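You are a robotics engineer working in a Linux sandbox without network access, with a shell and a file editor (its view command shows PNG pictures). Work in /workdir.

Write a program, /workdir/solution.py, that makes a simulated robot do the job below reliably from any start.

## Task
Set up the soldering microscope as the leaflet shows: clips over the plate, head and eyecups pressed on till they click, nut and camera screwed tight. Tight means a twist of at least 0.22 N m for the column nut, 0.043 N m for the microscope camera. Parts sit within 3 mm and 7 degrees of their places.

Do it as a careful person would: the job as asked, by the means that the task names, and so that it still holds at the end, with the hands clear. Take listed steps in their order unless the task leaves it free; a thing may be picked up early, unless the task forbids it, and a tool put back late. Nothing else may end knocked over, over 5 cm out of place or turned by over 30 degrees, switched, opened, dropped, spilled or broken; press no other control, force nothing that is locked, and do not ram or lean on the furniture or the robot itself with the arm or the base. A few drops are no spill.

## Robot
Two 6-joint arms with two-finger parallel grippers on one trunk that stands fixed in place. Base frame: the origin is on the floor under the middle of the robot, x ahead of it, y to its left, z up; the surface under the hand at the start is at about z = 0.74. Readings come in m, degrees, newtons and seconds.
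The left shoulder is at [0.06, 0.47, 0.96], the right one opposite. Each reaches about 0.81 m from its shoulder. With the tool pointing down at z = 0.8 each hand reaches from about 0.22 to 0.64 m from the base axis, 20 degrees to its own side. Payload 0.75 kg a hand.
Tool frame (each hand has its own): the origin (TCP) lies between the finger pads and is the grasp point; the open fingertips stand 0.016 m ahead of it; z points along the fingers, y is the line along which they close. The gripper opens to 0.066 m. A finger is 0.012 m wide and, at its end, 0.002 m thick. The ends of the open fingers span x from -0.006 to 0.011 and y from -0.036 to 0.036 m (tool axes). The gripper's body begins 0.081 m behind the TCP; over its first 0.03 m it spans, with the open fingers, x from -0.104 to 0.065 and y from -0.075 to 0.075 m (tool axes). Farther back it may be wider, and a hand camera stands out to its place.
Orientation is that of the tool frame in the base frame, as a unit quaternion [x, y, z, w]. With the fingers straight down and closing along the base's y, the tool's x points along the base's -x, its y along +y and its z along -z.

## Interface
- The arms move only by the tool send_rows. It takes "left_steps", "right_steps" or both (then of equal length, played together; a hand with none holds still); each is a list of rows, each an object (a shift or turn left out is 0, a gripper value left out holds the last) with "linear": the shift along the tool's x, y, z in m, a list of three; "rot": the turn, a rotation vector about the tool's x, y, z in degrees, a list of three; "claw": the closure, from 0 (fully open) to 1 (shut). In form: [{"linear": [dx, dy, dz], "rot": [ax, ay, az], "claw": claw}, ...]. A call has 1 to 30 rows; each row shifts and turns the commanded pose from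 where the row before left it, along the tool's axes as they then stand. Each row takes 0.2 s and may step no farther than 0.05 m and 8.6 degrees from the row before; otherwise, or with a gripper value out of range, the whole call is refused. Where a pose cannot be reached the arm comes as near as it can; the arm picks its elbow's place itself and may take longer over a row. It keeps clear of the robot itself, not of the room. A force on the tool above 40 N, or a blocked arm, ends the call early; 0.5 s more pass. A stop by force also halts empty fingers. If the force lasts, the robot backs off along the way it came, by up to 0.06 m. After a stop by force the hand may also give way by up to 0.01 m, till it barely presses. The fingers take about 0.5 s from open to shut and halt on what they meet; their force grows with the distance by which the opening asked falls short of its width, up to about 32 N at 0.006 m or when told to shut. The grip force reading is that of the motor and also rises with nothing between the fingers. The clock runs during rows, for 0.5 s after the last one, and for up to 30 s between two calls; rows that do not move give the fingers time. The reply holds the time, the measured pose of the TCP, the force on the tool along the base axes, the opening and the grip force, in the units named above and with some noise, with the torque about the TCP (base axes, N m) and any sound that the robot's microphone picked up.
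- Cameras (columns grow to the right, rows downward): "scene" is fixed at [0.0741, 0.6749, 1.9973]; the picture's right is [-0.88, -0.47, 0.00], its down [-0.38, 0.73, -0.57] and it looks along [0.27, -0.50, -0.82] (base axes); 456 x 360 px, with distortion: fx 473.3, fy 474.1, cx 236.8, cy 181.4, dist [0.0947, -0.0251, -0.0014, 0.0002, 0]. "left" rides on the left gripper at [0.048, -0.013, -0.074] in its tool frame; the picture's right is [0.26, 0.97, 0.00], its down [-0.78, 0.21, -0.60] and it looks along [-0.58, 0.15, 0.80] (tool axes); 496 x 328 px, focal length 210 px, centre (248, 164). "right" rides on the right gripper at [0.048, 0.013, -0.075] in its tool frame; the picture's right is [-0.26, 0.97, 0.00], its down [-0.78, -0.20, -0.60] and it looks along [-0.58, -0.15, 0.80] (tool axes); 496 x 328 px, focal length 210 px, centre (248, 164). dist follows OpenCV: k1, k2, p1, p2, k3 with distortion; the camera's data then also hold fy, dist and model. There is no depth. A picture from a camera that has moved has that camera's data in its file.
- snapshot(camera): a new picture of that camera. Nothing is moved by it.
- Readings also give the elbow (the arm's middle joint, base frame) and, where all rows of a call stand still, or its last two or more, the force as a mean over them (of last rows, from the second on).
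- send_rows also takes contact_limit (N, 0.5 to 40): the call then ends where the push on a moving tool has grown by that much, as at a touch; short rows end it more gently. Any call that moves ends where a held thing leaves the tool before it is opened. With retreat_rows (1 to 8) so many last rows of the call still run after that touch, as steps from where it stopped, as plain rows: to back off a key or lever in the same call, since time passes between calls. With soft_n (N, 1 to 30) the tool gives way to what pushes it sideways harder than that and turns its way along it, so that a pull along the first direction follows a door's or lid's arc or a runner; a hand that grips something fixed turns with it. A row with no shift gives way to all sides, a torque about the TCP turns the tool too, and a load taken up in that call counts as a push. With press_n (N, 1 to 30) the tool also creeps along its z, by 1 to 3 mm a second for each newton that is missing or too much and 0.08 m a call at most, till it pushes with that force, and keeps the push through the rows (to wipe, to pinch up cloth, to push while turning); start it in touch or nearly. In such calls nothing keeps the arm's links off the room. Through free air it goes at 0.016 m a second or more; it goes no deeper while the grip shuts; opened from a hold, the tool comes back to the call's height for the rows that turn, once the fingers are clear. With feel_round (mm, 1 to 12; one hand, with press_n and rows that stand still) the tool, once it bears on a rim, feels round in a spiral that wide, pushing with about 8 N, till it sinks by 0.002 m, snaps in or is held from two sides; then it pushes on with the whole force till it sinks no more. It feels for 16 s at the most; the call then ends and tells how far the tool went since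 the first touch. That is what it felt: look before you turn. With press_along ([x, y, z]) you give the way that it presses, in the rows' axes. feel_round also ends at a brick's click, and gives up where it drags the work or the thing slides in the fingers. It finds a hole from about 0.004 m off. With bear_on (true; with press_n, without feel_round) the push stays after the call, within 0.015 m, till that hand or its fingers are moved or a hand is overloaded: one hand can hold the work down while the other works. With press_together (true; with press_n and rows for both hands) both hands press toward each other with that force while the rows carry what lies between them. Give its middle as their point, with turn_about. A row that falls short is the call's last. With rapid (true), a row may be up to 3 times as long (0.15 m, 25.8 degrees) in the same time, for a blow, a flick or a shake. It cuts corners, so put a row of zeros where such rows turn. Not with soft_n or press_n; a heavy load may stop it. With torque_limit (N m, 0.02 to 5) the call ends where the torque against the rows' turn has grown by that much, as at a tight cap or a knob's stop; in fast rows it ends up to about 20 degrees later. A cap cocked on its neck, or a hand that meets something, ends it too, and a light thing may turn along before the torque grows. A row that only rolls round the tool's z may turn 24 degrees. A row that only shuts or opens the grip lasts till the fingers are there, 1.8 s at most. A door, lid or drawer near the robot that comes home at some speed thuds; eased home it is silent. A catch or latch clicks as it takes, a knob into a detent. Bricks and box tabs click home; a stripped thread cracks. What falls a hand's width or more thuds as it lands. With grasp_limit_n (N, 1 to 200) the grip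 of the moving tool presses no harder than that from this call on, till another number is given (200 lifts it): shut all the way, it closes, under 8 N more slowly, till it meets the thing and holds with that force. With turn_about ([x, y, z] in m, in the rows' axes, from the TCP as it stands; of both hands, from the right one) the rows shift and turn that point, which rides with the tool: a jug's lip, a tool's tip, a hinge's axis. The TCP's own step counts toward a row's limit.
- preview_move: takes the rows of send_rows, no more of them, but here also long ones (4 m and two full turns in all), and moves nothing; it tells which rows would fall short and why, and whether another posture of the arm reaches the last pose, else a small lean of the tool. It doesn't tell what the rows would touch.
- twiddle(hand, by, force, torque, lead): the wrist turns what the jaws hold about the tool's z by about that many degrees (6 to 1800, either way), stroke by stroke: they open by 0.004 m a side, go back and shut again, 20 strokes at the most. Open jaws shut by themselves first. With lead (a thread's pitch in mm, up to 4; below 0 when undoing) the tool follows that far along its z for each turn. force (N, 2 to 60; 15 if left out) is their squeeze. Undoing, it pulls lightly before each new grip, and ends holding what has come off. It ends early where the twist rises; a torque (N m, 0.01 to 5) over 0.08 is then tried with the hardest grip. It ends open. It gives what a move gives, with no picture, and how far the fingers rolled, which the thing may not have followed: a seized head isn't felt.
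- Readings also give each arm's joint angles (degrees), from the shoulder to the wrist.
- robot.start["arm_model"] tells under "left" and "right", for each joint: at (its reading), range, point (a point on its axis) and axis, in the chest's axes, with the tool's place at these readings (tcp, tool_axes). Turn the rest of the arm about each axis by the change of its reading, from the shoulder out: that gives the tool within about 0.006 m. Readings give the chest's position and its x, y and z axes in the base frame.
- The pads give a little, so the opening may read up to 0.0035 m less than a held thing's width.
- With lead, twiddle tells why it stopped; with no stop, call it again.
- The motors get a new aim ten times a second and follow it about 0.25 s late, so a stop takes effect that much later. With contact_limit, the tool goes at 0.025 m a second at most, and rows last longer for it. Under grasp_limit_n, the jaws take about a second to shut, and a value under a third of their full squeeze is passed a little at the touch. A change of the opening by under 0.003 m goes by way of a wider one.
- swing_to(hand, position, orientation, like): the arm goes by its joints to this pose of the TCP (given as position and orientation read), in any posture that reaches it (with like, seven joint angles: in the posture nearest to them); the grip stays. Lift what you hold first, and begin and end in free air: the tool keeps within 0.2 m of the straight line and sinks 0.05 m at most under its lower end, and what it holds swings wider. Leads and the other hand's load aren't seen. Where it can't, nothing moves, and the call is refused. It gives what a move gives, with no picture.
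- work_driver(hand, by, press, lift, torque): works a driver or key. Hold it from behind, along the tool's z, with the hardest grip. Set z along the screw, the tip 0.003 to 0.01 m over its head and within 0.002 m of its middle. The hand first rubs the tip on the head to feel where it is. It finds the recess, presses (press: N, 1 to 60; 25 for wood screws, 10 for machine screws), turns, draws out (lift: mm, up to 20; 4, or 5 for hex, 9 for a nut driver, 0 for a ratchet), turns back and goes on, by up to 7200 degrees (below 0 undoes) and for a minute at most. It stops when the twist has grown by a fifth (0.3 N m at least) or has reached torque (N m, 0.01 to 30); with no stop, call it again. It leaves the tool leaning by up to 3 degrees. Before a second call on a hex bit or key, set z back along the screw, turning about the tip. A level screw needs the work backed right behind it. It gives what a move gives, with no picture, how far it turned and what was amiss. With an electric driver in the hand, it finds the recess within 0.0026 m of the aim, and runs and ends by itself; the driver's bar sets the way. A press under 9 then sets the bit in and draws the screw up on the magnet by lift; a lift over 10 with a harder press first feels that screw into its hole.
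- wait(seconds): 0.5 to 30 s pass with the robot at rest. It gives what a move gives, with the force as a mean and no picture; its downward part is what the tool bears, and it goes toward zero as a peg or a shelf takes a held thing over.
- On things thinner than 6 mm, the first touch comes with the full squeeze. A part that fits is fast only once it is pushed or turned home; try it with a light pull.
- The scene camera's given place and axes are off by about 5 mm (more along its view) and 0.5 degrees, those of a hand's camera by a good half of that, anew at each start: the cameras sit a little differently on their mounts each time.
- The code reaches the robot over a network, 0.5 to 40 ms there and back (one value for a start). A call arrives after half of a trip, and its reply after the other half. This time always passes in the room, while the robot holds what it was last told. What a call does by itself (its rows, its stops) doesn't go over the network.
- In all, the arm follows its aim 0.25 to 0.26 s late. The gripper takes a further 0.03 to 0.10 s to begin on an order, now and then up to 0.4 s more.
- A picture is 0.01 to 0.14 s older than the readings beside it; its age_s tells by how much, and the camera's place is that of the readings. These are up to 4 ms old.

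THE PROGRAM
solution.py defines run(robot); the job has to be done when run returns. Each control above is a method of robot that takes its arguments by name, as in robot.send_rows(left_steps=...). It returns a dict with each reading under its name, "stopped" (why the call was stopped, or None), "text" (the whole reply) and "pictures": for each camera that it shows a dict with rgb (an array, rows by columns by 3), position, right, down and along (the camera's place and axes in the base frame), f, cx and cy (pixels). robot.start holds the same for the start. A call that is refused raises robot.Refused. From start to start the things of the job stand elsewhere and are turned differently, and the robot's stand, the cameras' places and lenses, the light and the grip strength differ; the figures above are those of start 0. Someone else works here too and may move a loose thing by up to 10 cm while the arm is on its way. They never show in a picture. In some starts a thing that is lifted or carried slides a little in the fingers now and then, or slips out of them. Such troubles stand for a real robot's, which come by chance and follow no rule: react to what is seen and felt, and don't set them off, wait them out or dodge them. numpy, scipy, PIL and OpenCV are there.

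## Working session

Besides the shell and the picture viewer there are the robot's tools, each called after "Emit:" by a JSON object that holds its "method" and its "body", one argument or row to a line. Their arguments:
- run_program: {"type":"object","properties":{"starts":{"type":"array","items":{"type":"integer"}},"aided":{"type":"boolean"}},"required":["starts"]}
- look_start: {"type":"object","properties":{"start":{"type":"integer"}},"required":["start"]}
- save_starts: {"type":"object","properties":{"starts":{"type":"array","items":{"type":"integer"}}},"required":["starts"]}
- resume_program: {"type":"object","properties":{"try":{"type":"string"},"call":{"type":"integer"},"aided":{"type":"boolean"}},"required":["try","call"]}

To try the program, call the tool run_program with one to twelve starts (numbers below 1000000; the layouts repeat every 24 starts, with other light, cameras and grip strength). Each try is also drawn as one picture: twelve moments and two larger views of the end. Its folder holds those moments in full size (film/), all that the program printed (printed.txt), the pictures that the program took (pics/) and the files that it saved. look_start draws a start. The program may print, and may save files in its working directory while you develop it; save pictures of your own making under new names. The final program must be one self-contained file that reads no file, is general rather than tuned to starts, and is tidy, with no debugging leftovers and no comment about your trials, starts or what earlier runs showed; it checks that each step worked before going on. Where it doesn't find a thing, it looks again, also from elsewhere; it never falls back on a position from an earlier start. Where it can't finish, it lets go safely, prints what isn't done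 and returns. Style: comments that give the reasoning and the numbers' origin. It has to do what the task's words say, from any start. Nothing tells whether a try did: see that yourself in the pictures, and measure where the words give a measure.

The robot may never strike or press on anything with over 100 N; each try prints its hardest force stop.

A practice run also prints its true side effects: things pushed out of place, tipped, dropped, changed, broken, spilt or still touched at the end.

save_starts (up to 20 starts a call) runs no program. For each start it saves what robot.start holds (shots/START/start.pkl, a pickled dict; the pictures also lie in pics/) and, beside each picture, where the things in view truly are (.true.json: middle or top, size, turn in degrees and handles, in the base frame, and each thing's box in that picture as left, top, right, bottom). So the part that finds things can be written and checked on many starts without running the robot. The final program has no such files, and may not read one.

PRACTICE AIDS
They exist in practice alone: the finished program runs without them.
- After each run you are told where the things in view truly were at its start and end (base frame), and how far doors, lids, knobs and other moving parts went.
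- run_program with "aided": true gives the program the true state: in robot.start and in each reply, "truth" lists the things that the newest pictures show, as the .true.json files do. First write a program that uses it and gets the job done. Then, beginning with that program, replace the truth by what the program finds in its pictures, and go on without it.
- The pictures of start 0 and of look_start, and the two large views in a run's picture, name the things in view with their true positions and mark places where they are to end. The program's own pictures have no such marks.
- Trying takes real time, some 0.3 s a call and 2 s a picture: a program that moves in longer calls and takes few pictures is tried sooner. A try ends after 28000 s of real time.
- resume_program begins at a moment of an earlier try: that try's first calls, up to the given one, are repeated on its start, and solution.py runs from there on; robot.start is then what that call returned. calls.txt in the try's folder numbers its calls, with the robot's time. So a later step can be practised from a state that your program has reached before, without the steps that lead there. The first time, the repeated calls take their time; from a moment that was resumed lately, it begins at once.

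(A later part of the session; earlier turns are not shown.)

```bash
cd /workdir; cat src/g_arm.py
```

```text
# ---------------------------------------------------------------- knowing where a hand truly is

class Calibration:
    """What lies between the motors' readings and the true poses of tool and camera: the place of
    the arm's foot, an offset in each joint and the camera's seat on the gripper."""

    def __init__(self, chain, mount):
        self.chain, self.given = chain, mount
        self.samples = []
        # The stated errors of joints (some degrees) and mount (some mm); the foot's allowance
        # also takes up the scene camera's error in placing the board.
        self.prior = np.zeros((18, 18))
        self.prior[:6, :6] = information(np.eye(4), 12, 0.8)
        self.prior[6:12, 6:12] = np.eye(6) / (2 * DEG) ** 2
        self.prior[12:, 12:] = information(mount, (3, 3, 6), 0.3)
        self.spread = np.linalg.inv(self.prior)
        self.set(np.zeros(18))

    def set(self, values):
        foot = pose(None, self.chain.shoulder)
        self.values, self.offsets = values, values[6:12]
        self.base, self.mount = twist(foot, values[:6]) @ inv(foot), twist(self.given, values[12:])

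    def tool(self, q):
        return self.base @ self.chain.forward(q + self.offsets)

    def slopes(self, q):
        """How the camera's pose changes with each of the 18 values."""
        T = self.tool(q)
        eye, J = (T @ self.mount)[:3, 3], np.zeros((6, 18))
        J[:, :6] = np.eye(6)
        J[:3, 3:6] = np.cross(eye - self.chain.shoulder, np.eye(3))
        J[:, 6:12] = np.kron(np.eye(2), self.base[:3, :3]) @ self.chain.jacobian(q + self.offsets, apply(inv(self.base), eye))
        J[:, 12:] = np.kron(np.eye(2), T[:3, :3])
        return J

    def doubt(self, q):
        """Covariance of the camera's pose as the readings give it."""
        J = self.slopes(q)
        return J @ self.spread @ J.T + UNMODELLED

    def learn(self, views):
        """Takes in views whose cameras were fitted to the scene. Those that disagree with the rest count little."""
        self.samples = [v for v in self.samples if v not in views] + list(views)
        for _ in range(4):
            held, pull = self.prior.copy(), -self.prior @ self.values
            for view in self.samples:
                J, miss = self.slopes(view.q), difference(view.T, self.tool(view.q) @ self.mount)
                weight = np.linalg.inv(view.covariance + UNMODELLED)
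                if len(self.samples) > 3:
                    weight /= 1 + miss @ weight @ miss / 20
                held, pull = held + J.T @ weight @ J, pull + J.T @ weight @ miss
            self.spread = np.linalg.inv(held)
            self.set(self.values + self.spread @ pull)


UNMODELLED = np.diag([0.4 * MM] * 3 + [0.1 * DEG] * 3) ** 2      # the scatter that the 18 values leave


# ---------------------------------------------------------------- moving a soft arm

STIFFNESS = np.array([43, 265, 227, 10, 37, 10.0])      # N m per radian of each joint's servo


class Slack:
    """A joint comes to rest short of its command: by its sag under the arm's weight and a load, and by friction
    against the way it last went. A Kalman filter for each joint follows sag, friction and a rest,
    beginning with the values that slow sweeps of the joints give."""

    SCATTER = np.array([0.1, 0.13, 0.18, 0.14, 0.19, 0.18]) * DEG       # what no model foretells of one move

    def __init__(self):
        self.state = np.array([[0, 0.157, 0.157, 0, 0, 0], [0.17, 0.78, 0.3, 0.2, 0.2, 0.18], [0] * 6]).T * DEG
        self.spread = np.array([np.diag([0.01, 0.04 + 0.1 * half / DEG, 0.05]) ** 2 * DEG ** 2 for half in self.state[:, 1]])

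    def terms(self, weight, load, way):
        loaded = np.where(np.arange(6) == 1, 0.55 + 0.07 * np.abs(weight + load), 1)       # the shoulder rubs more under load
        return np.stack([weight, -way * loaded, np.ones_like(way)], -1)

    def lag(self, weight, load, way):
        return (self.terms(weight, load, way) * self.state).sum(-1) + load / STIFFNESS

    def forget(self, amount):
        """In another posture, or with another load, the rest is another."""
        self.spread += np.diag([0, 0.015, 0.06]) ** 2 * DEG ** 2 * amount

    def reset(self):
        self.state[:, 2] = self.spread[:, 2] = self.spread[:, :, 2] = 0
        self.spread[:, 2, 2] = (0.06 * DEG) ** 2

    def learn(self, weight, load, way, lag):
        h = self.terms(weight, load, way)
        surprise = np.clip(lag - self.lag(weight, load, way), -0.7 * DEG, 0.7 * DEG) * np.abs(way)
        # A surprise far beyond the scatter means that the command has shifted, as it may with a fixed thing in the fingers.
        self.spread[:, 2, 2] += np.maximum(surprise ** 2 - (2 * self.SCATTER) ** 2, 0) / 2
        pull = np.einsum("jab,jb->ja", self.spread, h)
        gain = pull / ((pull * h).sum(1) + self.SCATTER ** 2)[:, None] * np.abs(way)[:, None]
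        self.state += gain * surprise[:, None]
        self.spread -= gain[:, :, None] * pull[:, None, :]


class Arm:
    WIDEST = 66 * MM

    def __init__(self, robot, side, scene):
        self.robot, self.side, self.scene = robot, side, scene
        self.chain = Chain(robot.start["arm_model"][side], scene.chest)
        self.held = self.hold = self.grasp = None       # a part, its pose in the tool's axes and how it was meant to be held
        self.source, self.retried = None, 0     # where that part lay, and how often placing it went wrong
        self.bound_for_seat = False             # or for a rest
        self.engaged = None                     # the part that the fingers are round
        self.strength = 7.8                     # N m that the shoulder lifts surely; friction stalls it from 8 on
        self.read(robot.start)
        self.cal = Calibration(self.chain, inv(self.chain.forward(self.q)) @ View(robot.start["pictures"][side]).T)
        self.slack = Slack()
        self.command = self.resting()           # the joint angles last asked for
        self.local = np.eye(4)                  # what the latest picture adds to the calibration
        outward = np.sign(self.chain.shoulder[1])
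        self.parking = np.array([25 * outward, -25, 100, 0, 90, 0]) * DEG

    # -------- readings

    def read(self, reply):
        self.reply = reply
        T = pose(Rotation.from_quat(reply[self.side + "_orientation"]).as_matrix(), reply[self.side + "_position"])
        coarse = np.array(reply[self.side + "_joint angles"])[Chain.MOVING] * DEG * self.chain.signs
        # The pose is read more finely than the joints, and agrees with them except near a singular posture.
        fine = self.chain.solve(T, coarse)
        self.q = fine if fine is not None and np.abs(fine - coarse).max() < 1.5 * DEG else coarse
        self.opening = reply[self.side + "_gripper_width"]
        if self.held is not None:
            self.held.T = self.tool() @ self.hold
            self.held.clicked |= self.held.clicks and any(sound in reply.get("heard", "") for sound in ("snap", "click"))

    def tool(self, q=None):
        return self.local @ self.cal.tool(self.q if q is None else q)

    def angles(self, T):
        """Joint readings at which the tool is truly at these poses, the wrist bent the usual way."""
        return self.chain.solve_all(inv(self.local @ self.cal.base) @ T)[..., 0, :] - self.cal.offsets

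    def room(self, q):
        """Degrees left to a joint's stop or to a straight wrist, at which its rolls would race."""
        return np.minimum(self.chain.room(q), np.nan_to_num(np.degrees(q[..., 4]) - 8, nan=-99))

    def look(self):
        view = View(self.robot.snapshot(camera=self.side)["pictures"][self.side])
        view.arm, view.q = self, self.q.copy()
        view.near = [Thing(finger_shape(self.opening), inv(self.cal.mount), "fingers")]
        self.expect(view)
        return view

    def expect(self, view):
        """Puts a view's camera where the readings have it."""
        view.T = self.cal.tool(view.q) @ self.cal.mount
        view.prior, view.info = view.T.copy(), np.linalg.inv(self.cal.doubt(view.q))

    # -------- commands

    def call(self, method, **arguments):
        try:
            reply = method(**arguments)
        except self.robot.Refused as refusal:
            raise NoWay(f"the {self.side} arm refused a move: {refusal}")
        self.read(reply)
        if reply["stopped"]:
            self.command = self.q               # a stop sets the command to the measured pose
            self.slack.reset()
            raise Trouble(f"the {self.side} arm was stopped: {reply['stopped']}")
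        if any("out of reach" in key for key in reply):
            self.slack.reset()
            self.command = self.resting()
            raise Trouble(f"the {self.side} arm fell short")

    def torque(self, q, force, point):
        """What a force at a point of the held part puts on each joint."""
        point = (self.chain.forward(q) @ self.hold @ np.r_[point, 1])[..., :3]
        return force @ self.chain.jacobian(q, point)[..., :3, :]

    def weights(self, q):
        """The joints' torques from the arm's own weight and from that of the held part."""
        load = 0 * q if self.held is None else self.torque(q, -9.81 * self.held.mass * EZ, self.held.shape.middle)
        return self.chain.weight(q), load

    def spare(self, q, part):
        """N m that the shoulder has left for rising with a part in the hand. Its sag shows the arm to weigh 0.73 of the typical."""
        reach = np.linalg.norm((self.chain.forward(q)[..., :3, 3] - self.chain.shoulder)[..., :2], axis=-1)
        return self.strength - 0.73 * self.chain.weight(q)[..., 1] - (0 if part is None else 9.81 * part.mass * reach)

    def resting(self):
        """The command under which the arm stays as it is and presses on nothing."""
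        return self.q - self.slack.lag(*self.weights(self.q), np.zeros(6))

    def anchor(self):
        """Rows are steps from the last command; this makes that command known. For free air only."""
        self.slack.reset()
        command = self.resting()
        T = self.chain.forward(command)
        self.call(self.robot.swing_to, hand=self.side, position=T[:3, 3].tolist(),
                  orientation=Rotation.from_matrix(T[:3, :3]).as_quat().tolist(), like=list(self.reply[self.side + "_joint angles"]))
        self.command = command

    def rows_to(self, commands):
        """The rows that take the command through these joint angles."""
        last, rows = self.command, []
        for command in commands:
            whole = difference(self.chain.forward(command), self.chain.forward(last))
            pieces = int(max(np.linalg.norm(whole[:3]) / 0.046, np.linalg.norm(whole[3:]) / (8.2 * DEG))) + 1
            along = self.chain.forward(np.linspace(last, command, pieces + 1))
            steps = [inv(a) @ b for a, b in zip(along, along[1:])]
            rows += [{"linear": D[:3, 3].tolist(), "rot": (rotvec(D[:3, :3]) / DEG).tolist()} for D in steps]
            last = command
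        self.command = last
        return rows

    def send(self, rows, **limits):
        for first in range(0, len(rows), 30):
            self.call(self.robot.send_rows, **{self.side + "_steps": rows[first:first + 30]}, **limits)

    def play(self, path, push=np.zeros((1, 6)), free=True):
        """Leads the joints along a path of readings, one a row. `push` is a torque (N m, per row and
        joint) that they are to exert on top. A joint with less far to go than its scatter is left in
        the middle of its friction, where it stays put."""
        path = np.atleast_2d(path)
        ways, way, reached = [], np.clip(push[-1] / 0.2, -1, 1), self.q
        for q in path:
            going = np.abs(q - reached) > 0.6 * Slack.SCATTER
            way, reached = np.where(going, np.sign(q - reached), way), np.where(going, q, reached)
            ways.append(way)
        weight, load = self.weights(path)
        self.send(self.rows_to(path - self.slack.lag(weight, load - push, np.array(ways))))
        if free:
            self.slack.learn(*self.weights(self.q), way, self.q - self.command)

    def straight(self, T, step):
        """The joints' path for a straight move of the tool, `step` m a row."""
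        here = self.tool()
        whole = difference(T, here)
        count = int(max(np.linalg.norm(whole[:3]), 0.2 * np.linalg.norm(whole[3:])) / step) + 1
        path = self.angles(np.array([twist(here, whole * k / count) for k in range(1, count + 1)]))
        if self.chain.room(path).min() < min(self.chain.room(self.q) - 0.5, 1) \
                or np.abs(np.diff(np.vstack([self.q, path]), axis=0)).max() > 40 * DEG:
            raise NoWay(f"the {self.side} arm does not reach that far")
        return path

    def line(self, T, step=15 * MM, free=True):
        self.play(self.straight(T, step), free=free)

    def edge(self, by, locked=()):
        """Shifts the hand without some joints, and without those that would pass a stop; it tilts a little for that."""
        path, free = [self.q], ~np.isin(np.arange(6), locked)
        while len(path) <= 6:
            J = self.chain.jacobian(path[-1]) * np.outer([1, 1, 1, 0.04, 0.04, 0.04], free)
            q = path[-1] + np.clip(np.linalg.lstsq(J, np.r_[by / 6, 0, 0, 0], rcond=1e-6)[0], -5 * DEG, 5 * DEG) * free
            blocked = self.chain.rooms(q) < np.minimum(self.chain.rooms(path[-1]), 2)
            free &= ~blocked
            path += [] if blocked.any() else [q]
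        self.play(path, free=False)

    def retreat(self, T, step, free=True):
        """Draws the hand back to a pose, straight if it can."""
        try:
            self.line(T, step, free)
        except NoWay:
            self.edge(T[:3, 3] - self.tool()[:3, 3])

    def hoist(self, rise):
        """Lifts the held part. Where that is too much for the shoulder, elbow and wrist do it."""
        if self.spare(self.q, self.held) > 0:
            self.retreat(moved(self.tool(), rise * EZ), 8 * MM)
        else:
            self.edge(rise * EZ, locked=[1])

    def reach(self, T, step):
        """A straight move that is corrected once if need be. Returns the distance that is left."""
        for _ in range(2):
            self.line(T, step)
            miss = np.linalg.norm(self.tool()[:3, 3] - T[:3, 3])
            if miss < 1.6 * MM:
                break
        return miss

    def grip(self, opening, newtons=200):
        """Sets the fingers; the joints are eased first, or the jolt would set them sliding."""
        claw = float(np.clip(1 - opening / self.WIDEST, 0, 1))
        self.send(self.rows_to([self.resting()]) + [{"claw": claw}], grasp_limit_n=newtons)

    # -------- keeping clear

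    def gaps(self, q, opening, cargo=None, skip=(), tips=0.0):
        """For postures (n, 6): how near the hand, the forearm and points that ride with the tool come to anything.
        The fingertips, whose place is known best, may be granted more, most of all at the ground, which they may touch."""
        T, joints, _ = self.chain.frames(q + self.cal.offsets)
        balls = hand_balls(round(opening, 3))
        if cargo is not None:
            balls = np.vstack([balls, np.c_[cargo, np.zeros(len(cargo))]])
        links = np.concatenate([np.linspace(joints[:, 2], joints[:, 4], 8, axis=1),
                                np.linspace(joints[:, 1], joints[:, 2], 6, axis=1)[:, 3:5]], 1)
        points = np.concatenate([carry(T, balls[:, :3]), links], 1)
        granted, radii = np.r_[tips * (balls[:, 2] > 0), np.zeros(links.shape[1])], np.r_[balls[:, 3], [32 * MM] * links.shape[1]]
        return self.scene.clearance(apply(self.local @ self.cal.base, points), radii, skip, granted)

    def route(self, goal, margin=16 * MM):
        """A path of readings to the goal: the shortest way over raised postures that keeps clear.
        The margin covers the lag at full speed; a narrow way is gone slowly and does with less."""
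        cargo = None if self.held is None else apply(self.hold, self.held.skin)

        def gaps(q):
            return self.gaps(q, self.opening, cargo, [self.held])

        def extent(a, b):
            return np.abs(b - a) @ [0.5, 0.45, 0.35, 0.12, 0.2, 0.08]       # how far the hand's parts go, at most

        nodes = [self.q, goal]
        for q in (self.q, goal):
            T = self.tool(q)
            inward = unit((self.chain.shoulder - T[:3, 3]) * [1, 1, 0])
            nodes += [self.angles(moved(T, up * EZ + back * inward))
                      for up, back in ((.04, 0), (.1, 0), (.2, 0), (.05, .05), (.12, .1), (.25, .15))]
            nodes += [np.r_[q[0], self.parking[1:3], q[3:]], np.r_[q[0], self.parking[1:]]]
        if self.spare(self.q, self.held) < 0.2:             # folding the hand inward relieves the shoulder
            waist, shoulder, elbow, roll, pitch, spin = self.q
            for raised, folded in grid([6, 14, 30], [25, 50, 75, 100]) * DEG:
                wrist = [roll * 0.5 ** (folded / (25 * DEG)), min(pitch + folded, 120 * DEG), spin]
                nodes += [np.r_[waist, shoulder - back, max(elbow - raised, 23 * DEG) + back, wrist] for back in (0, 25 * DEG)]
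        nodes = np.array(nodes[:2] + [q for q in nodes[2:] if self.room(q) > 3])
        own = gaps(nodes)
        length = np.array([[extent(a, b) + 0.03 for b in nodes] for a in nodes])
        legs = {}
        while True:
            total, before = dijkstra(length, indices=0, return_predecessors=True)
            if not np.isfinite(total[1]) and margin > 7 * MM:
                return self.route(goal, 0.63 * margin)
            if not np.isfinite(total[1]):
                raise NoWay(f"the {self.side} arm finds no free way")
            stops = [1]
            while stops[0] != 0:
                stops.insert(0, before[stops[0]])
            for a, b in zip(stops, stops[1:]):
                if (a, b) not in legs:
                    u = np.linspace(0, 1, int(length[a, b] / 0.015) + 2)
                    q = nodes[a] + u[:, None] * (nodes[b] - nodes[a])
                    need = np.full(len(u), margin)
                    for end, far in ((a, u), (b, 1 - u)):
                        if end < 2:             # next to a tight start or goal less has to do
                            need = np.minimum(need, own[end] - 2 * MM + 6 * margin * far * length[a, b])
                    legs[a, b] = q, gaps(q)
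                    stalls = q[-1, 1] < q[0, 1] and self.spare(q, self.held).min() < 0
                    if stalls or (legs[a, b][1] < need).any():
                        length[a, b] = np.inf
                        break
            else:
                return np.vstack([self.paced(*legs[leg]) for leg in zip(stops, stops[1:])])

    def paced(self, q, gaps):
        """Rows along a leg: full speed in the open, slower near things, at both ends and for a laden shoulder that rises."""
        T = self.chain.forward(q)
        steps = np.array([difference(b, a) for a, b in zip(T, T[1:])])
        cost = np.maximum(np.linalg.norm(steps[:, :3], axis=1) / 0.04, np.linalg.norm(steps[:, 3:], axis=1) / (7.5 * DEG))
        cost = np.maximum(cost, np.abs(np.diff(q, axis=0)).max(1) / (12 * DEG))
        cost = np.maximum(cost, -np.diff(q[:, 1]) / DEG / (1 + 2.2 * np.maximum(self.spare(q[1:], self.held), 0)))
        cost = np.r_[0, np.cumsum(cost * np.clip(28 * MM / np.maximum(gaps[1:], MM), 1, 2.5) + 1e-9)]
        count = int(cost[-1]) + 2
        sizes = np.minimum(1, 0.5 + np.minimum(np.arange(count), np.arange(count)[::-1]))
        marks = np.cumsum(sizes) / sizes.sum() * cost[-1]
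        return np.stack([np.interp(marks, cost, column) for column in q.T], 1)

    def travel(self, goal, anchored=True):
        """Goes through free air to a posture, or to the posture for a pose."""
        self.local = np.eye(4)
        goal = self.angles(goal) if goal.ndim == 2 else goal
        if self.room(goal) < 0:
            raise NoWay(f"the {self.side} arm does not reach that far")
        path = self.route(goal)
        if anchored:
            self.anchor()
        self.slack.forget(1)
        try:
            self.play(path, free=False)
        except Trouble:
            self.strength -= 0.2 * (self.spare(self.q, self.held) < 1)          # it may have stalled
            raise
        if np.abs(self.q - goal).max() > 4 * DEG:
            raise Trouble(f"the {self.side} arm fell short")

    @property
    def parked(self):
        return np.abs(self.q - self.parking).max() < 4 * DEG

    def park(self):
        if not self.parked:
            self.travel(self.parking)
```

```bash
cd /workdir; cat src/d_shapes.py; cat src/b_kin.py | sed -n 1,89p; ls runs/052_start11 runs/052_start11/pics | head -30
```

```text
# The kit, in mm, as measured in close pictures. Each part stands as it will when mounted, x away
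# from the robot, its origin on its axis at its lowest point; the stand and the board share theirs.
TABLE = Shape(block(400, 600, -40, -8, TABLE_BLUE, at(205)))
BOARD = Shape(prism([(0, 0, 0, -8, BROWN), (145, 380, 0, -8, BROWN), (145, 380, 0, 0, GREY), (0, 0, 0, 0, GREY)]))
HOLDERS = Shape(*[tube(12, 15.5, 0, 11.2, BLACK, at(-105, y)) for y in (-150, -215, -280)],
                tube(18.1, 21.4, 0, 13.2, BLACK, at(90, -160)),
                *[tube(2.8, 6.4, 0, 11.5, BLACK, at(-70, y)) for y in (255, 305)])
STAND = Shape(block(110, 80, 0, 12.7, WHITE, corner=12, bevel=2), block(104.1, 74.1, 10, 19.8, WHITE),
              tube(30.4, 34, 18, 22.2, BLACK, at(-40)),
              *[rod(2.7, 18, 19.85, HOLE, at(-15, y), sides=16) for y in (50, -50)],
              block(20.8, 20.8, 18, 33.8, WHITE, at(65), corner=3, bevel=0.8),
              block(10.9, 10.9, 30, 170, STEEL, at(65), corner=1, bevel=1.5),
              rod(3.8, 165, 184.5, STEEL, at(65), sides=20))
LEAFLET = Shape(block(1, 210, 0, 297, WHITE, turn(EY, 30)))
PLATE = Shape(lathe([(0, 0, BLUE), (28.8, 0, BLUE), (30, 1.2, BLUE), (30, 9.4, BLUE), (29.4, 10, BLUE), (0, 10, BLUE)]))
POST = (lathe([(0, 0, STEEL), (1.5, 0, STEEL), (2.4, 1.2, STEEL), (2.4, 22, STEEL), (0, 22, STEEL)], sides=20),
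        rod(6.5, 18.8, 32, STEEL, bevel=1, sides=24))
LEAF = block(21, 3.4, 19.4, 20.2, STEEL, at(21))
CLIP = Shape(*POST, LEAF)
SPACER = Shape(sleeve(11.5, 17, 75, BLACK, 3, 0.5, 1.5))
ARM = Shape(sleeve(11.3, 22.3, 50, WHITE, 3, 0.8, 1.2), block(17.1, 18.9, 0, 43.3, WHITE, at(-38.3), 3, 1.5),
            *[rod(16.4, 19.4, 34.7, BLACK, at(-38, 0, 23.7) @ turn(EX, a), bevel=1) for a in (90, -90)],
            block(12, 16, 0, 13.35, WHITE, at(-66)), tube(24.2, 33.1, 0, 13.4, WHITE, at(-105), 1.5),
            *[block(4.2, 2.5, 10, 29.3, WHITE, at(-67.6, y)) for y in (7.3, -7.3)])
COLLAR = Shape(sleeve(11.6, 17.1, 12.2, RED, 3.6, 0.8, 1.5))
NUT = Shape(lathe([(4.1, 0, BLACK), (16.7, 0, BLACK), (16.7, 3, BLACK), (18.6, 3, BLACK), (18.6, 16.7, BLACK),
                   (4.1, 16.7, BLACK), (4.1, 0, BLACK)]))
LIGHT = Shape(tube(17.9, 23.6, 0, 20, BLACK), tube(17.9, 29.4, 20, 28.8, YELLOW, lead=1.5))
BARREL = (rod(17, 0, 35, BLACK), rod(28.2, 34.2, 80.4, WHITE, bevel=1), rod(28.5, 51.6, 69.6, BLACK),
          lathe([(0, 78, STEEL), (17.4, 78, STEEL), (17.4, 88.6, STEEL), (16.4, 89.6, STEEL), (12.9, 89.6, GLASS), (0, 89.6, GLASS)]))
KEY = block(8, 3.7, 34.5, 43.2, BLACK, at(32.6))
ZOOM = Shape(*BARREL, KEY)
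POINTERS = {CLIP: (Shape(*POST), Shape(LEAF)), ZOOM: (Shape(*BARREL), Shape(KEY))}      # round bodies and what sticks out of them
EYE_TUBES = [at(-31.8, y, 65.1) @ turn(EY, -30) for y in (31, -31)]          # their mouths
HEAD = Shape(tube(17.8, 26.6, 0, 12, BLACK), block(25.9, 47, 11, 36.4, WHITE, corner=8.3, bevel=1.5),
             tube(12, 14.8, 33, 58.4, STEEL, at(11), 1.4),
             *[solid for T in EYE_TUBES
               for solid in (tube(12, 14.8, -20.8, 0, BLACK, T, 1.2), rod(14.8, -42, -20.8, WHITE, T))])
SHANK = lathe([(0, 0, STEEL), (10.6, 0, STEEL), (11.6, 1, STEEL), (11.6, 22, STEEL), (0, 22, STEEL)])
EYEPIECE = Shape(SHANK, rod(14.9, 21, 42.9, BLACK, bevel=0.7), rod(12.2, 40, 50, BLACK, bevel=1))
CUP = Shape(lathe([(12.6, 0, GREEN), (15.8, 0, GREEN), (17.8, 15, GREEN), (14.1, 15.7, GREEN), (12.6, 15.7, GREEN),
                   (12.6, 0, GREEN)]))
ADAPTER = Shape(SHANK, rod(14.9, 21, 50.4, NAVY, bevel=0.7),
                lathe([(0, 48, STEEL), (12.1, 48, STEEL), (12.1, 55.6, STEEL), (11.4, 56.3, STEEL), (7.9, 56.3, GLASS),
                       (0, 56.3, GLASS)]))
CAMERA = Shape(tube(12.7, 15.9, 0, 9.7, STEEL), block(19.6, 19.6, 8.8, 41.8, RED, corner=2.9, bevel=0.8))

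# The robot's own cross beam with the arms' feet and the camera's mast, in the chest's axes.
TRUNK = Shape(block(132, 610, -220, -125, BLACK, at(44)), rod(30, -125, 1000, BLACK, at(-30), sides=8),
              *[rod(75, -125, 40, BLACK, at(60, y), sides=8) for y in (470, -470)])

# What to keep out of on the benches at both sides, where others work: cloth on the left, a jig and bottles on the right.
BESIDE = [Shape(block(400, 300, -8, 42, GREY, at(205, 920))),
          Shape(block(300, 300, -8, 95, GREY, at(300, -920)), block(180, 300, -8, 295, GREY, at(420, -920)))]

# A finger's sections in tool axes, mm: z, least and greatest x, inner and outer y beyond half the opening.
FINGER_SECTIONS = np.array([(-76, -24, 24, 6, 27), (-50, -25, 31, 5.5, 27), (-36, -19.5, 21, 4.6, 23),
                            (16.2, -1.6, 8.5, 0, 1.6)])


def finger_corners(sections, opening, grown=0.0):
    """Both fingers' corners in mm: (finger, section, corner, 3)."""
    z, x0, x1, y0, y1 = (sections + np.array([0, -1, 1, -1, 1]) * grown).T
    one = np.stack([np.c_[x, y + opening / MM / 2, z] for x, y in ((x1, y1), (x0, y1), (x0, y0), (x1, y0))], 1)
    return np.array([one, one[:, ::-1] * [1, -1, 1]])


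def finger_shape(opening):
    """What the fingers hide from the hand's camera, with a small allowance."""
    solids = []
    for rings in finger_corners(FINGER_SECTIONS, opening, 0.7):
        caps = rings[[0, -1]].mean(1, keepdims=True).repeat(4, 1) + [0, 0, 0.7]
        solids.append(Solid(np.concatenate([caps[:1], rings, caps[1:]]), [FINGER] * (len(rings) + 1)))
    return Shape(*solids)


@functools.lru_cache(maxsize=200)
def hand_balls(opening):
    """The gripper as balls (x, y, z, radius) in tool axes, in m."""
    heights = [16.2, 13, 9, 4, -2, -9, -17, -26, -36, -44, -52, -64]
    sections = np.array([[np.interp(z, FINGER_SECTIONS[:, 0], column) for column in FINGER_SECTIONS.T] for z in heights])
    corners = finger_corners(sections, opening)
    fingers = np.concatenate([corners, (corners[:, :, [0, 2]] + corners[:, :, [1, 3]]) / 2], 2).reshape(-1, 3)
    bracket = apply(turn(EY, 25), grid((-14, 0, 14), (-17, 0, 17), (-6, 6))) + [-89, 0, -111]
    groups = [(fingers, 0), (grid((-17, 0, 17), np.linspace(-66, 66, 9), [-86]), 12),
              (grid([55], (-13, 13), [-80]), 13), (bracket, 10), (grid((-55, -35), [0], [-115]), 20),
              (grid([-8], [0], (-125, -150, -175, -200)), 34)]
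    return np.vstack([np.c_[points, np.full(len(points), radius)] for points, radius in groups]) * MM

# ---------------------------------------------------------------- the arms' geometry

class Chain:
    """One arm as six turning joints. Angles are radians about +z, +y, +y, +z, +y, +z of the
    arm stretched upward, in which posture the tool's axes are those of the base."""

    AXES = np.array([EZ, EY, EY, EZ, EY, EZ])
    MOVING = [0, 1, 3, 4, 5, 6]                 # the readings' third joint is a dummy

    def __init__(self, model, chest):
        points = np.array(model["point"], float)[self.MOVING]
        axes = unit(np.array(model["axis"], float)[self.MOVING])
        at = np.array(model["at"], float)[self.MOVING] * DEG
        undo, self.points, self.signs = np.eye(4), np.zeros((6, 3)), np.zeros(6)
        for j in range(6):
            self.points[j] = apply(undo, points[j]) + chest
            self.signs[j] = np.sign(undo[:3, :3] @ axes[j] @ self.AXES[j])
            R = rot(-axes[j] * at[j])
            undo = undo @ pose(R, points[j] - R @ points[j])
        self.tcp = apply(undo, model["tcp"]) + chest
        self.shoulder = self.points[1].copy()
        self.points[:, 1] = self.tcp[1] = self.shoulder[1]
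        self.points[3:, 0] = self.tcp[0] = self.points[2, 0]
        self.limits = np.sort(np.array(model["range"], float)[self.MOVING] * DEG * self.signs[:, None])
        upper = self.points[2] - self.shoulder
        self.upper, self.crank = np.linalg.norm(upper), np.arctan2(upper[0], upper[2])
        self.limits[2, 0] = self.crank + 8 * DEG            # a stretched elbow counts as a stop
        self.fore = self.points[4, 2] - self.points[2, 2]
        self.hand = self.tcp[2] - self.points[4, 2]

    def frames(self, q):
        """For angles (..., 6): the tool's pose, and each joint's point and axis."""
        R, p = np.eye(3), np.zeros(3)
        points, axes = np.zeros(q.shape + (3,)), np.zeros(q.shape + (3,))
        for j, axis in enumerate(self.AXES):
            points[..., j, :], axes[..., j, :] = R @ self.points[j] + p, R @ axis
            K, angle = np.cross(np.eye(3), axis), q[..., j, None, None]
            R = R @ (np.eye(3) + np.sin(angle) * K + (1 - np.cos(angle)) * (K @ K))
            p = points[..., j, :] - R @ self.points[j]
        return poses(R, R @ self.tcp + p), points, axes

    def forward(self, q):
        return self.frames(q)[0]

    def jacobian(self, q, point=None):
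        """Shift of a point that rides with the tool (else the TCP), and the tool's turn, per radian of each joint."""
        T, points, axes = self.frames(q)
        point = T[..., :3, 3] if point is None else point
        return np.concatenate([np.cross(axes, point[..., None, :] - points), axes], -1).swapaxes(-1, -2)

    def weight(self, q):
        """Gravity's torque on each joint, for link masses (kg) typical of an arm of this size."""
        T, points, axes = self.frames(q)
        shoulder, elbow, wrist = (points[..., j, :] for j in (1, 2, 4))
        links = [(0.8, (shoulder + elbow) / 2, 1), (0.75, elbow + 0.6 * (wrist - elbow), 3),
                 (0.8, (T @ [-0.02, 0, -0.125, 1])[..., :3], 5)]
        return sum((np.cross(centre[..., None, :] - points, -9.81 * mass * EZ) * axes).sum(-1) * (np.arange(6) <= last)
                   for mass, centre, last in links)

    def solve_all(self, T):
        """Elbow-up angles for poses (..., 4, 4), for both wrist postures: (..., 2, 6), NaN out of reach."""
        w = T[..., :3, 3] - self.hand * T[..., :3, 2] - self.shoulder
        waist, out, far = np.arctan2(w[..., 1], w[..., 0]), np.hypot(w[..., 0], w[..., 1]), np.linalg.norm(w, axis=-1)
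        with np.errstate(invalid="ignore"):
            bend = np.arccos((far ** 2 - self.upper ** 2 - self.fore ** 2) / (2 * self.upper * self.fore))
        lift = np.arctan2(out, w[..., 2]) - np.arctan2(self.fore * np.sin(bend), self.upper + self.fore * np.cos(bend))
        c, s, cp, sp = np.cos(waist), np.sin(waist), np.cos(lift + bend), np.sin(lift + bend)
        fore = np.stack([np.stack([c * cp, s * cp, -sp], -1), np.stack([-s, c, 0 * c], -1),
                         np.stack([c * sp, s * sp, cp], -1)], -2)
        M = fore @ T[..., :3, :3]
        pitch = np.arccos(np.clip(M[..., 2, 2], -1, 1))
        return np.stack([np.stack([waist, lift - self.crank, bend + self.crank,
                                   np.arctan2(k * M[..., 1, 2], k * M[..., 0, 2]), k * pitch,
                                   np.arctan2(k * M[..., 2, 1], -k * M[..., 2, 0])], -1) for k in (1, -1)], -2)

    def solve(self, T, near):
        """The angles for one pose that lie nearest to the given ones, or None."""
        both = self.solve_all(T)
        if np.isnan(both).any():
            return None
        return both[np.abs(both - near).sum(1).argmin()]

    def rooms(self, q):
        """Degrees left to each joint's nearer stop."""
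        return np.nan_to_num(np.degrees(np.minimum(q - self.limits[:, 0], self.limits[:, 1] - q)), nan=-99)

    def room(self, q):
        return self.rooms(q).min(-1)
runs/052_start11:
calls.txt
ck_85.pkl
film
film.png
log.txt
pics
printed.txt
solution.py

runs/052_start11/pics:
000_left.json
000_left.png
000_right.json
000_right.png
000_scene.json
000_scene.png
007_scene.json
007_scene.png
011_left.json
011_left.png
014_left.json
014_left.png
017_left.json
017_left.png
024_right.json
024_right.png
026_right.json
026_right.png
029_right.json
```

```bash
cd /workdir; python - <<'EOF'
import cv2,glob,numpy as np
ims=[]
for r in ['051_start5','052_start11','052_start14','051_start6']:
    f=sorted(glob.glob(f'runs/{r}/pics/*scene.png'))[-1]; im=cv2.imread(f); ims.append(cv2.resize(im,None,fx=1.9,fy=1.9,interpolation=cv2.INTER_CUBIC))
cv2.imwrite('v/a.jpg',np.vstack([np.hstack(ims[:2]),np.hstack(ims[2:])]))
EOF
grep -n "def find_leaflet" -A22 src/h_survey.py
```

```text
33:def find_leaflet(views, scene):
34-    """The leaflet behind the board: where the pictures are bright just within its outline and less so just outside.
35-    An arm may hide it from any one camera, so all pictures count."""
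36-    ups, acrosses = np.linspace(25, 270, 7), np.linspace(-190, 190, 8)
37-
38-    def outline(grown):
39-        points = np.vstack([grid([0], [-210 - grown, 210 + grown], ups), grid([0], acrosses, [-grown, 297 + grown])])
40-        return apply(turn(EY, 30), points * MM)
41-
42-    def score(_, places, fine):
43-        total = np.zeros(len(places))
44-        for view in views:
45-            red = view.smooth(1)[..., 0]                # the blue table is dark in it
46-            paper, seen = np.minimum(red / np.quantile(red, 0.97), 1), inv(view.T) @ places
47-            within, outside = (view.pixels(carry(seen, outline(k * (4 if fine else 10)))) for k in (-1, 1))
48-            total += ((lookup(paper, within) - lookup(paper, outside)) * view.inside(within) * view.inside(outside)).sum(1)
49-        return total
50-
51-    scene.leaflet.T = sweep(scene.board.T @ at(180, 300, -8), np.arange(-.03, .13, .015), np.arange(-.24, .25, .015),
52-                            np.arange(-24, 25, 3), score)
53-
54-
55-def in_sight(arm, q, points):
```

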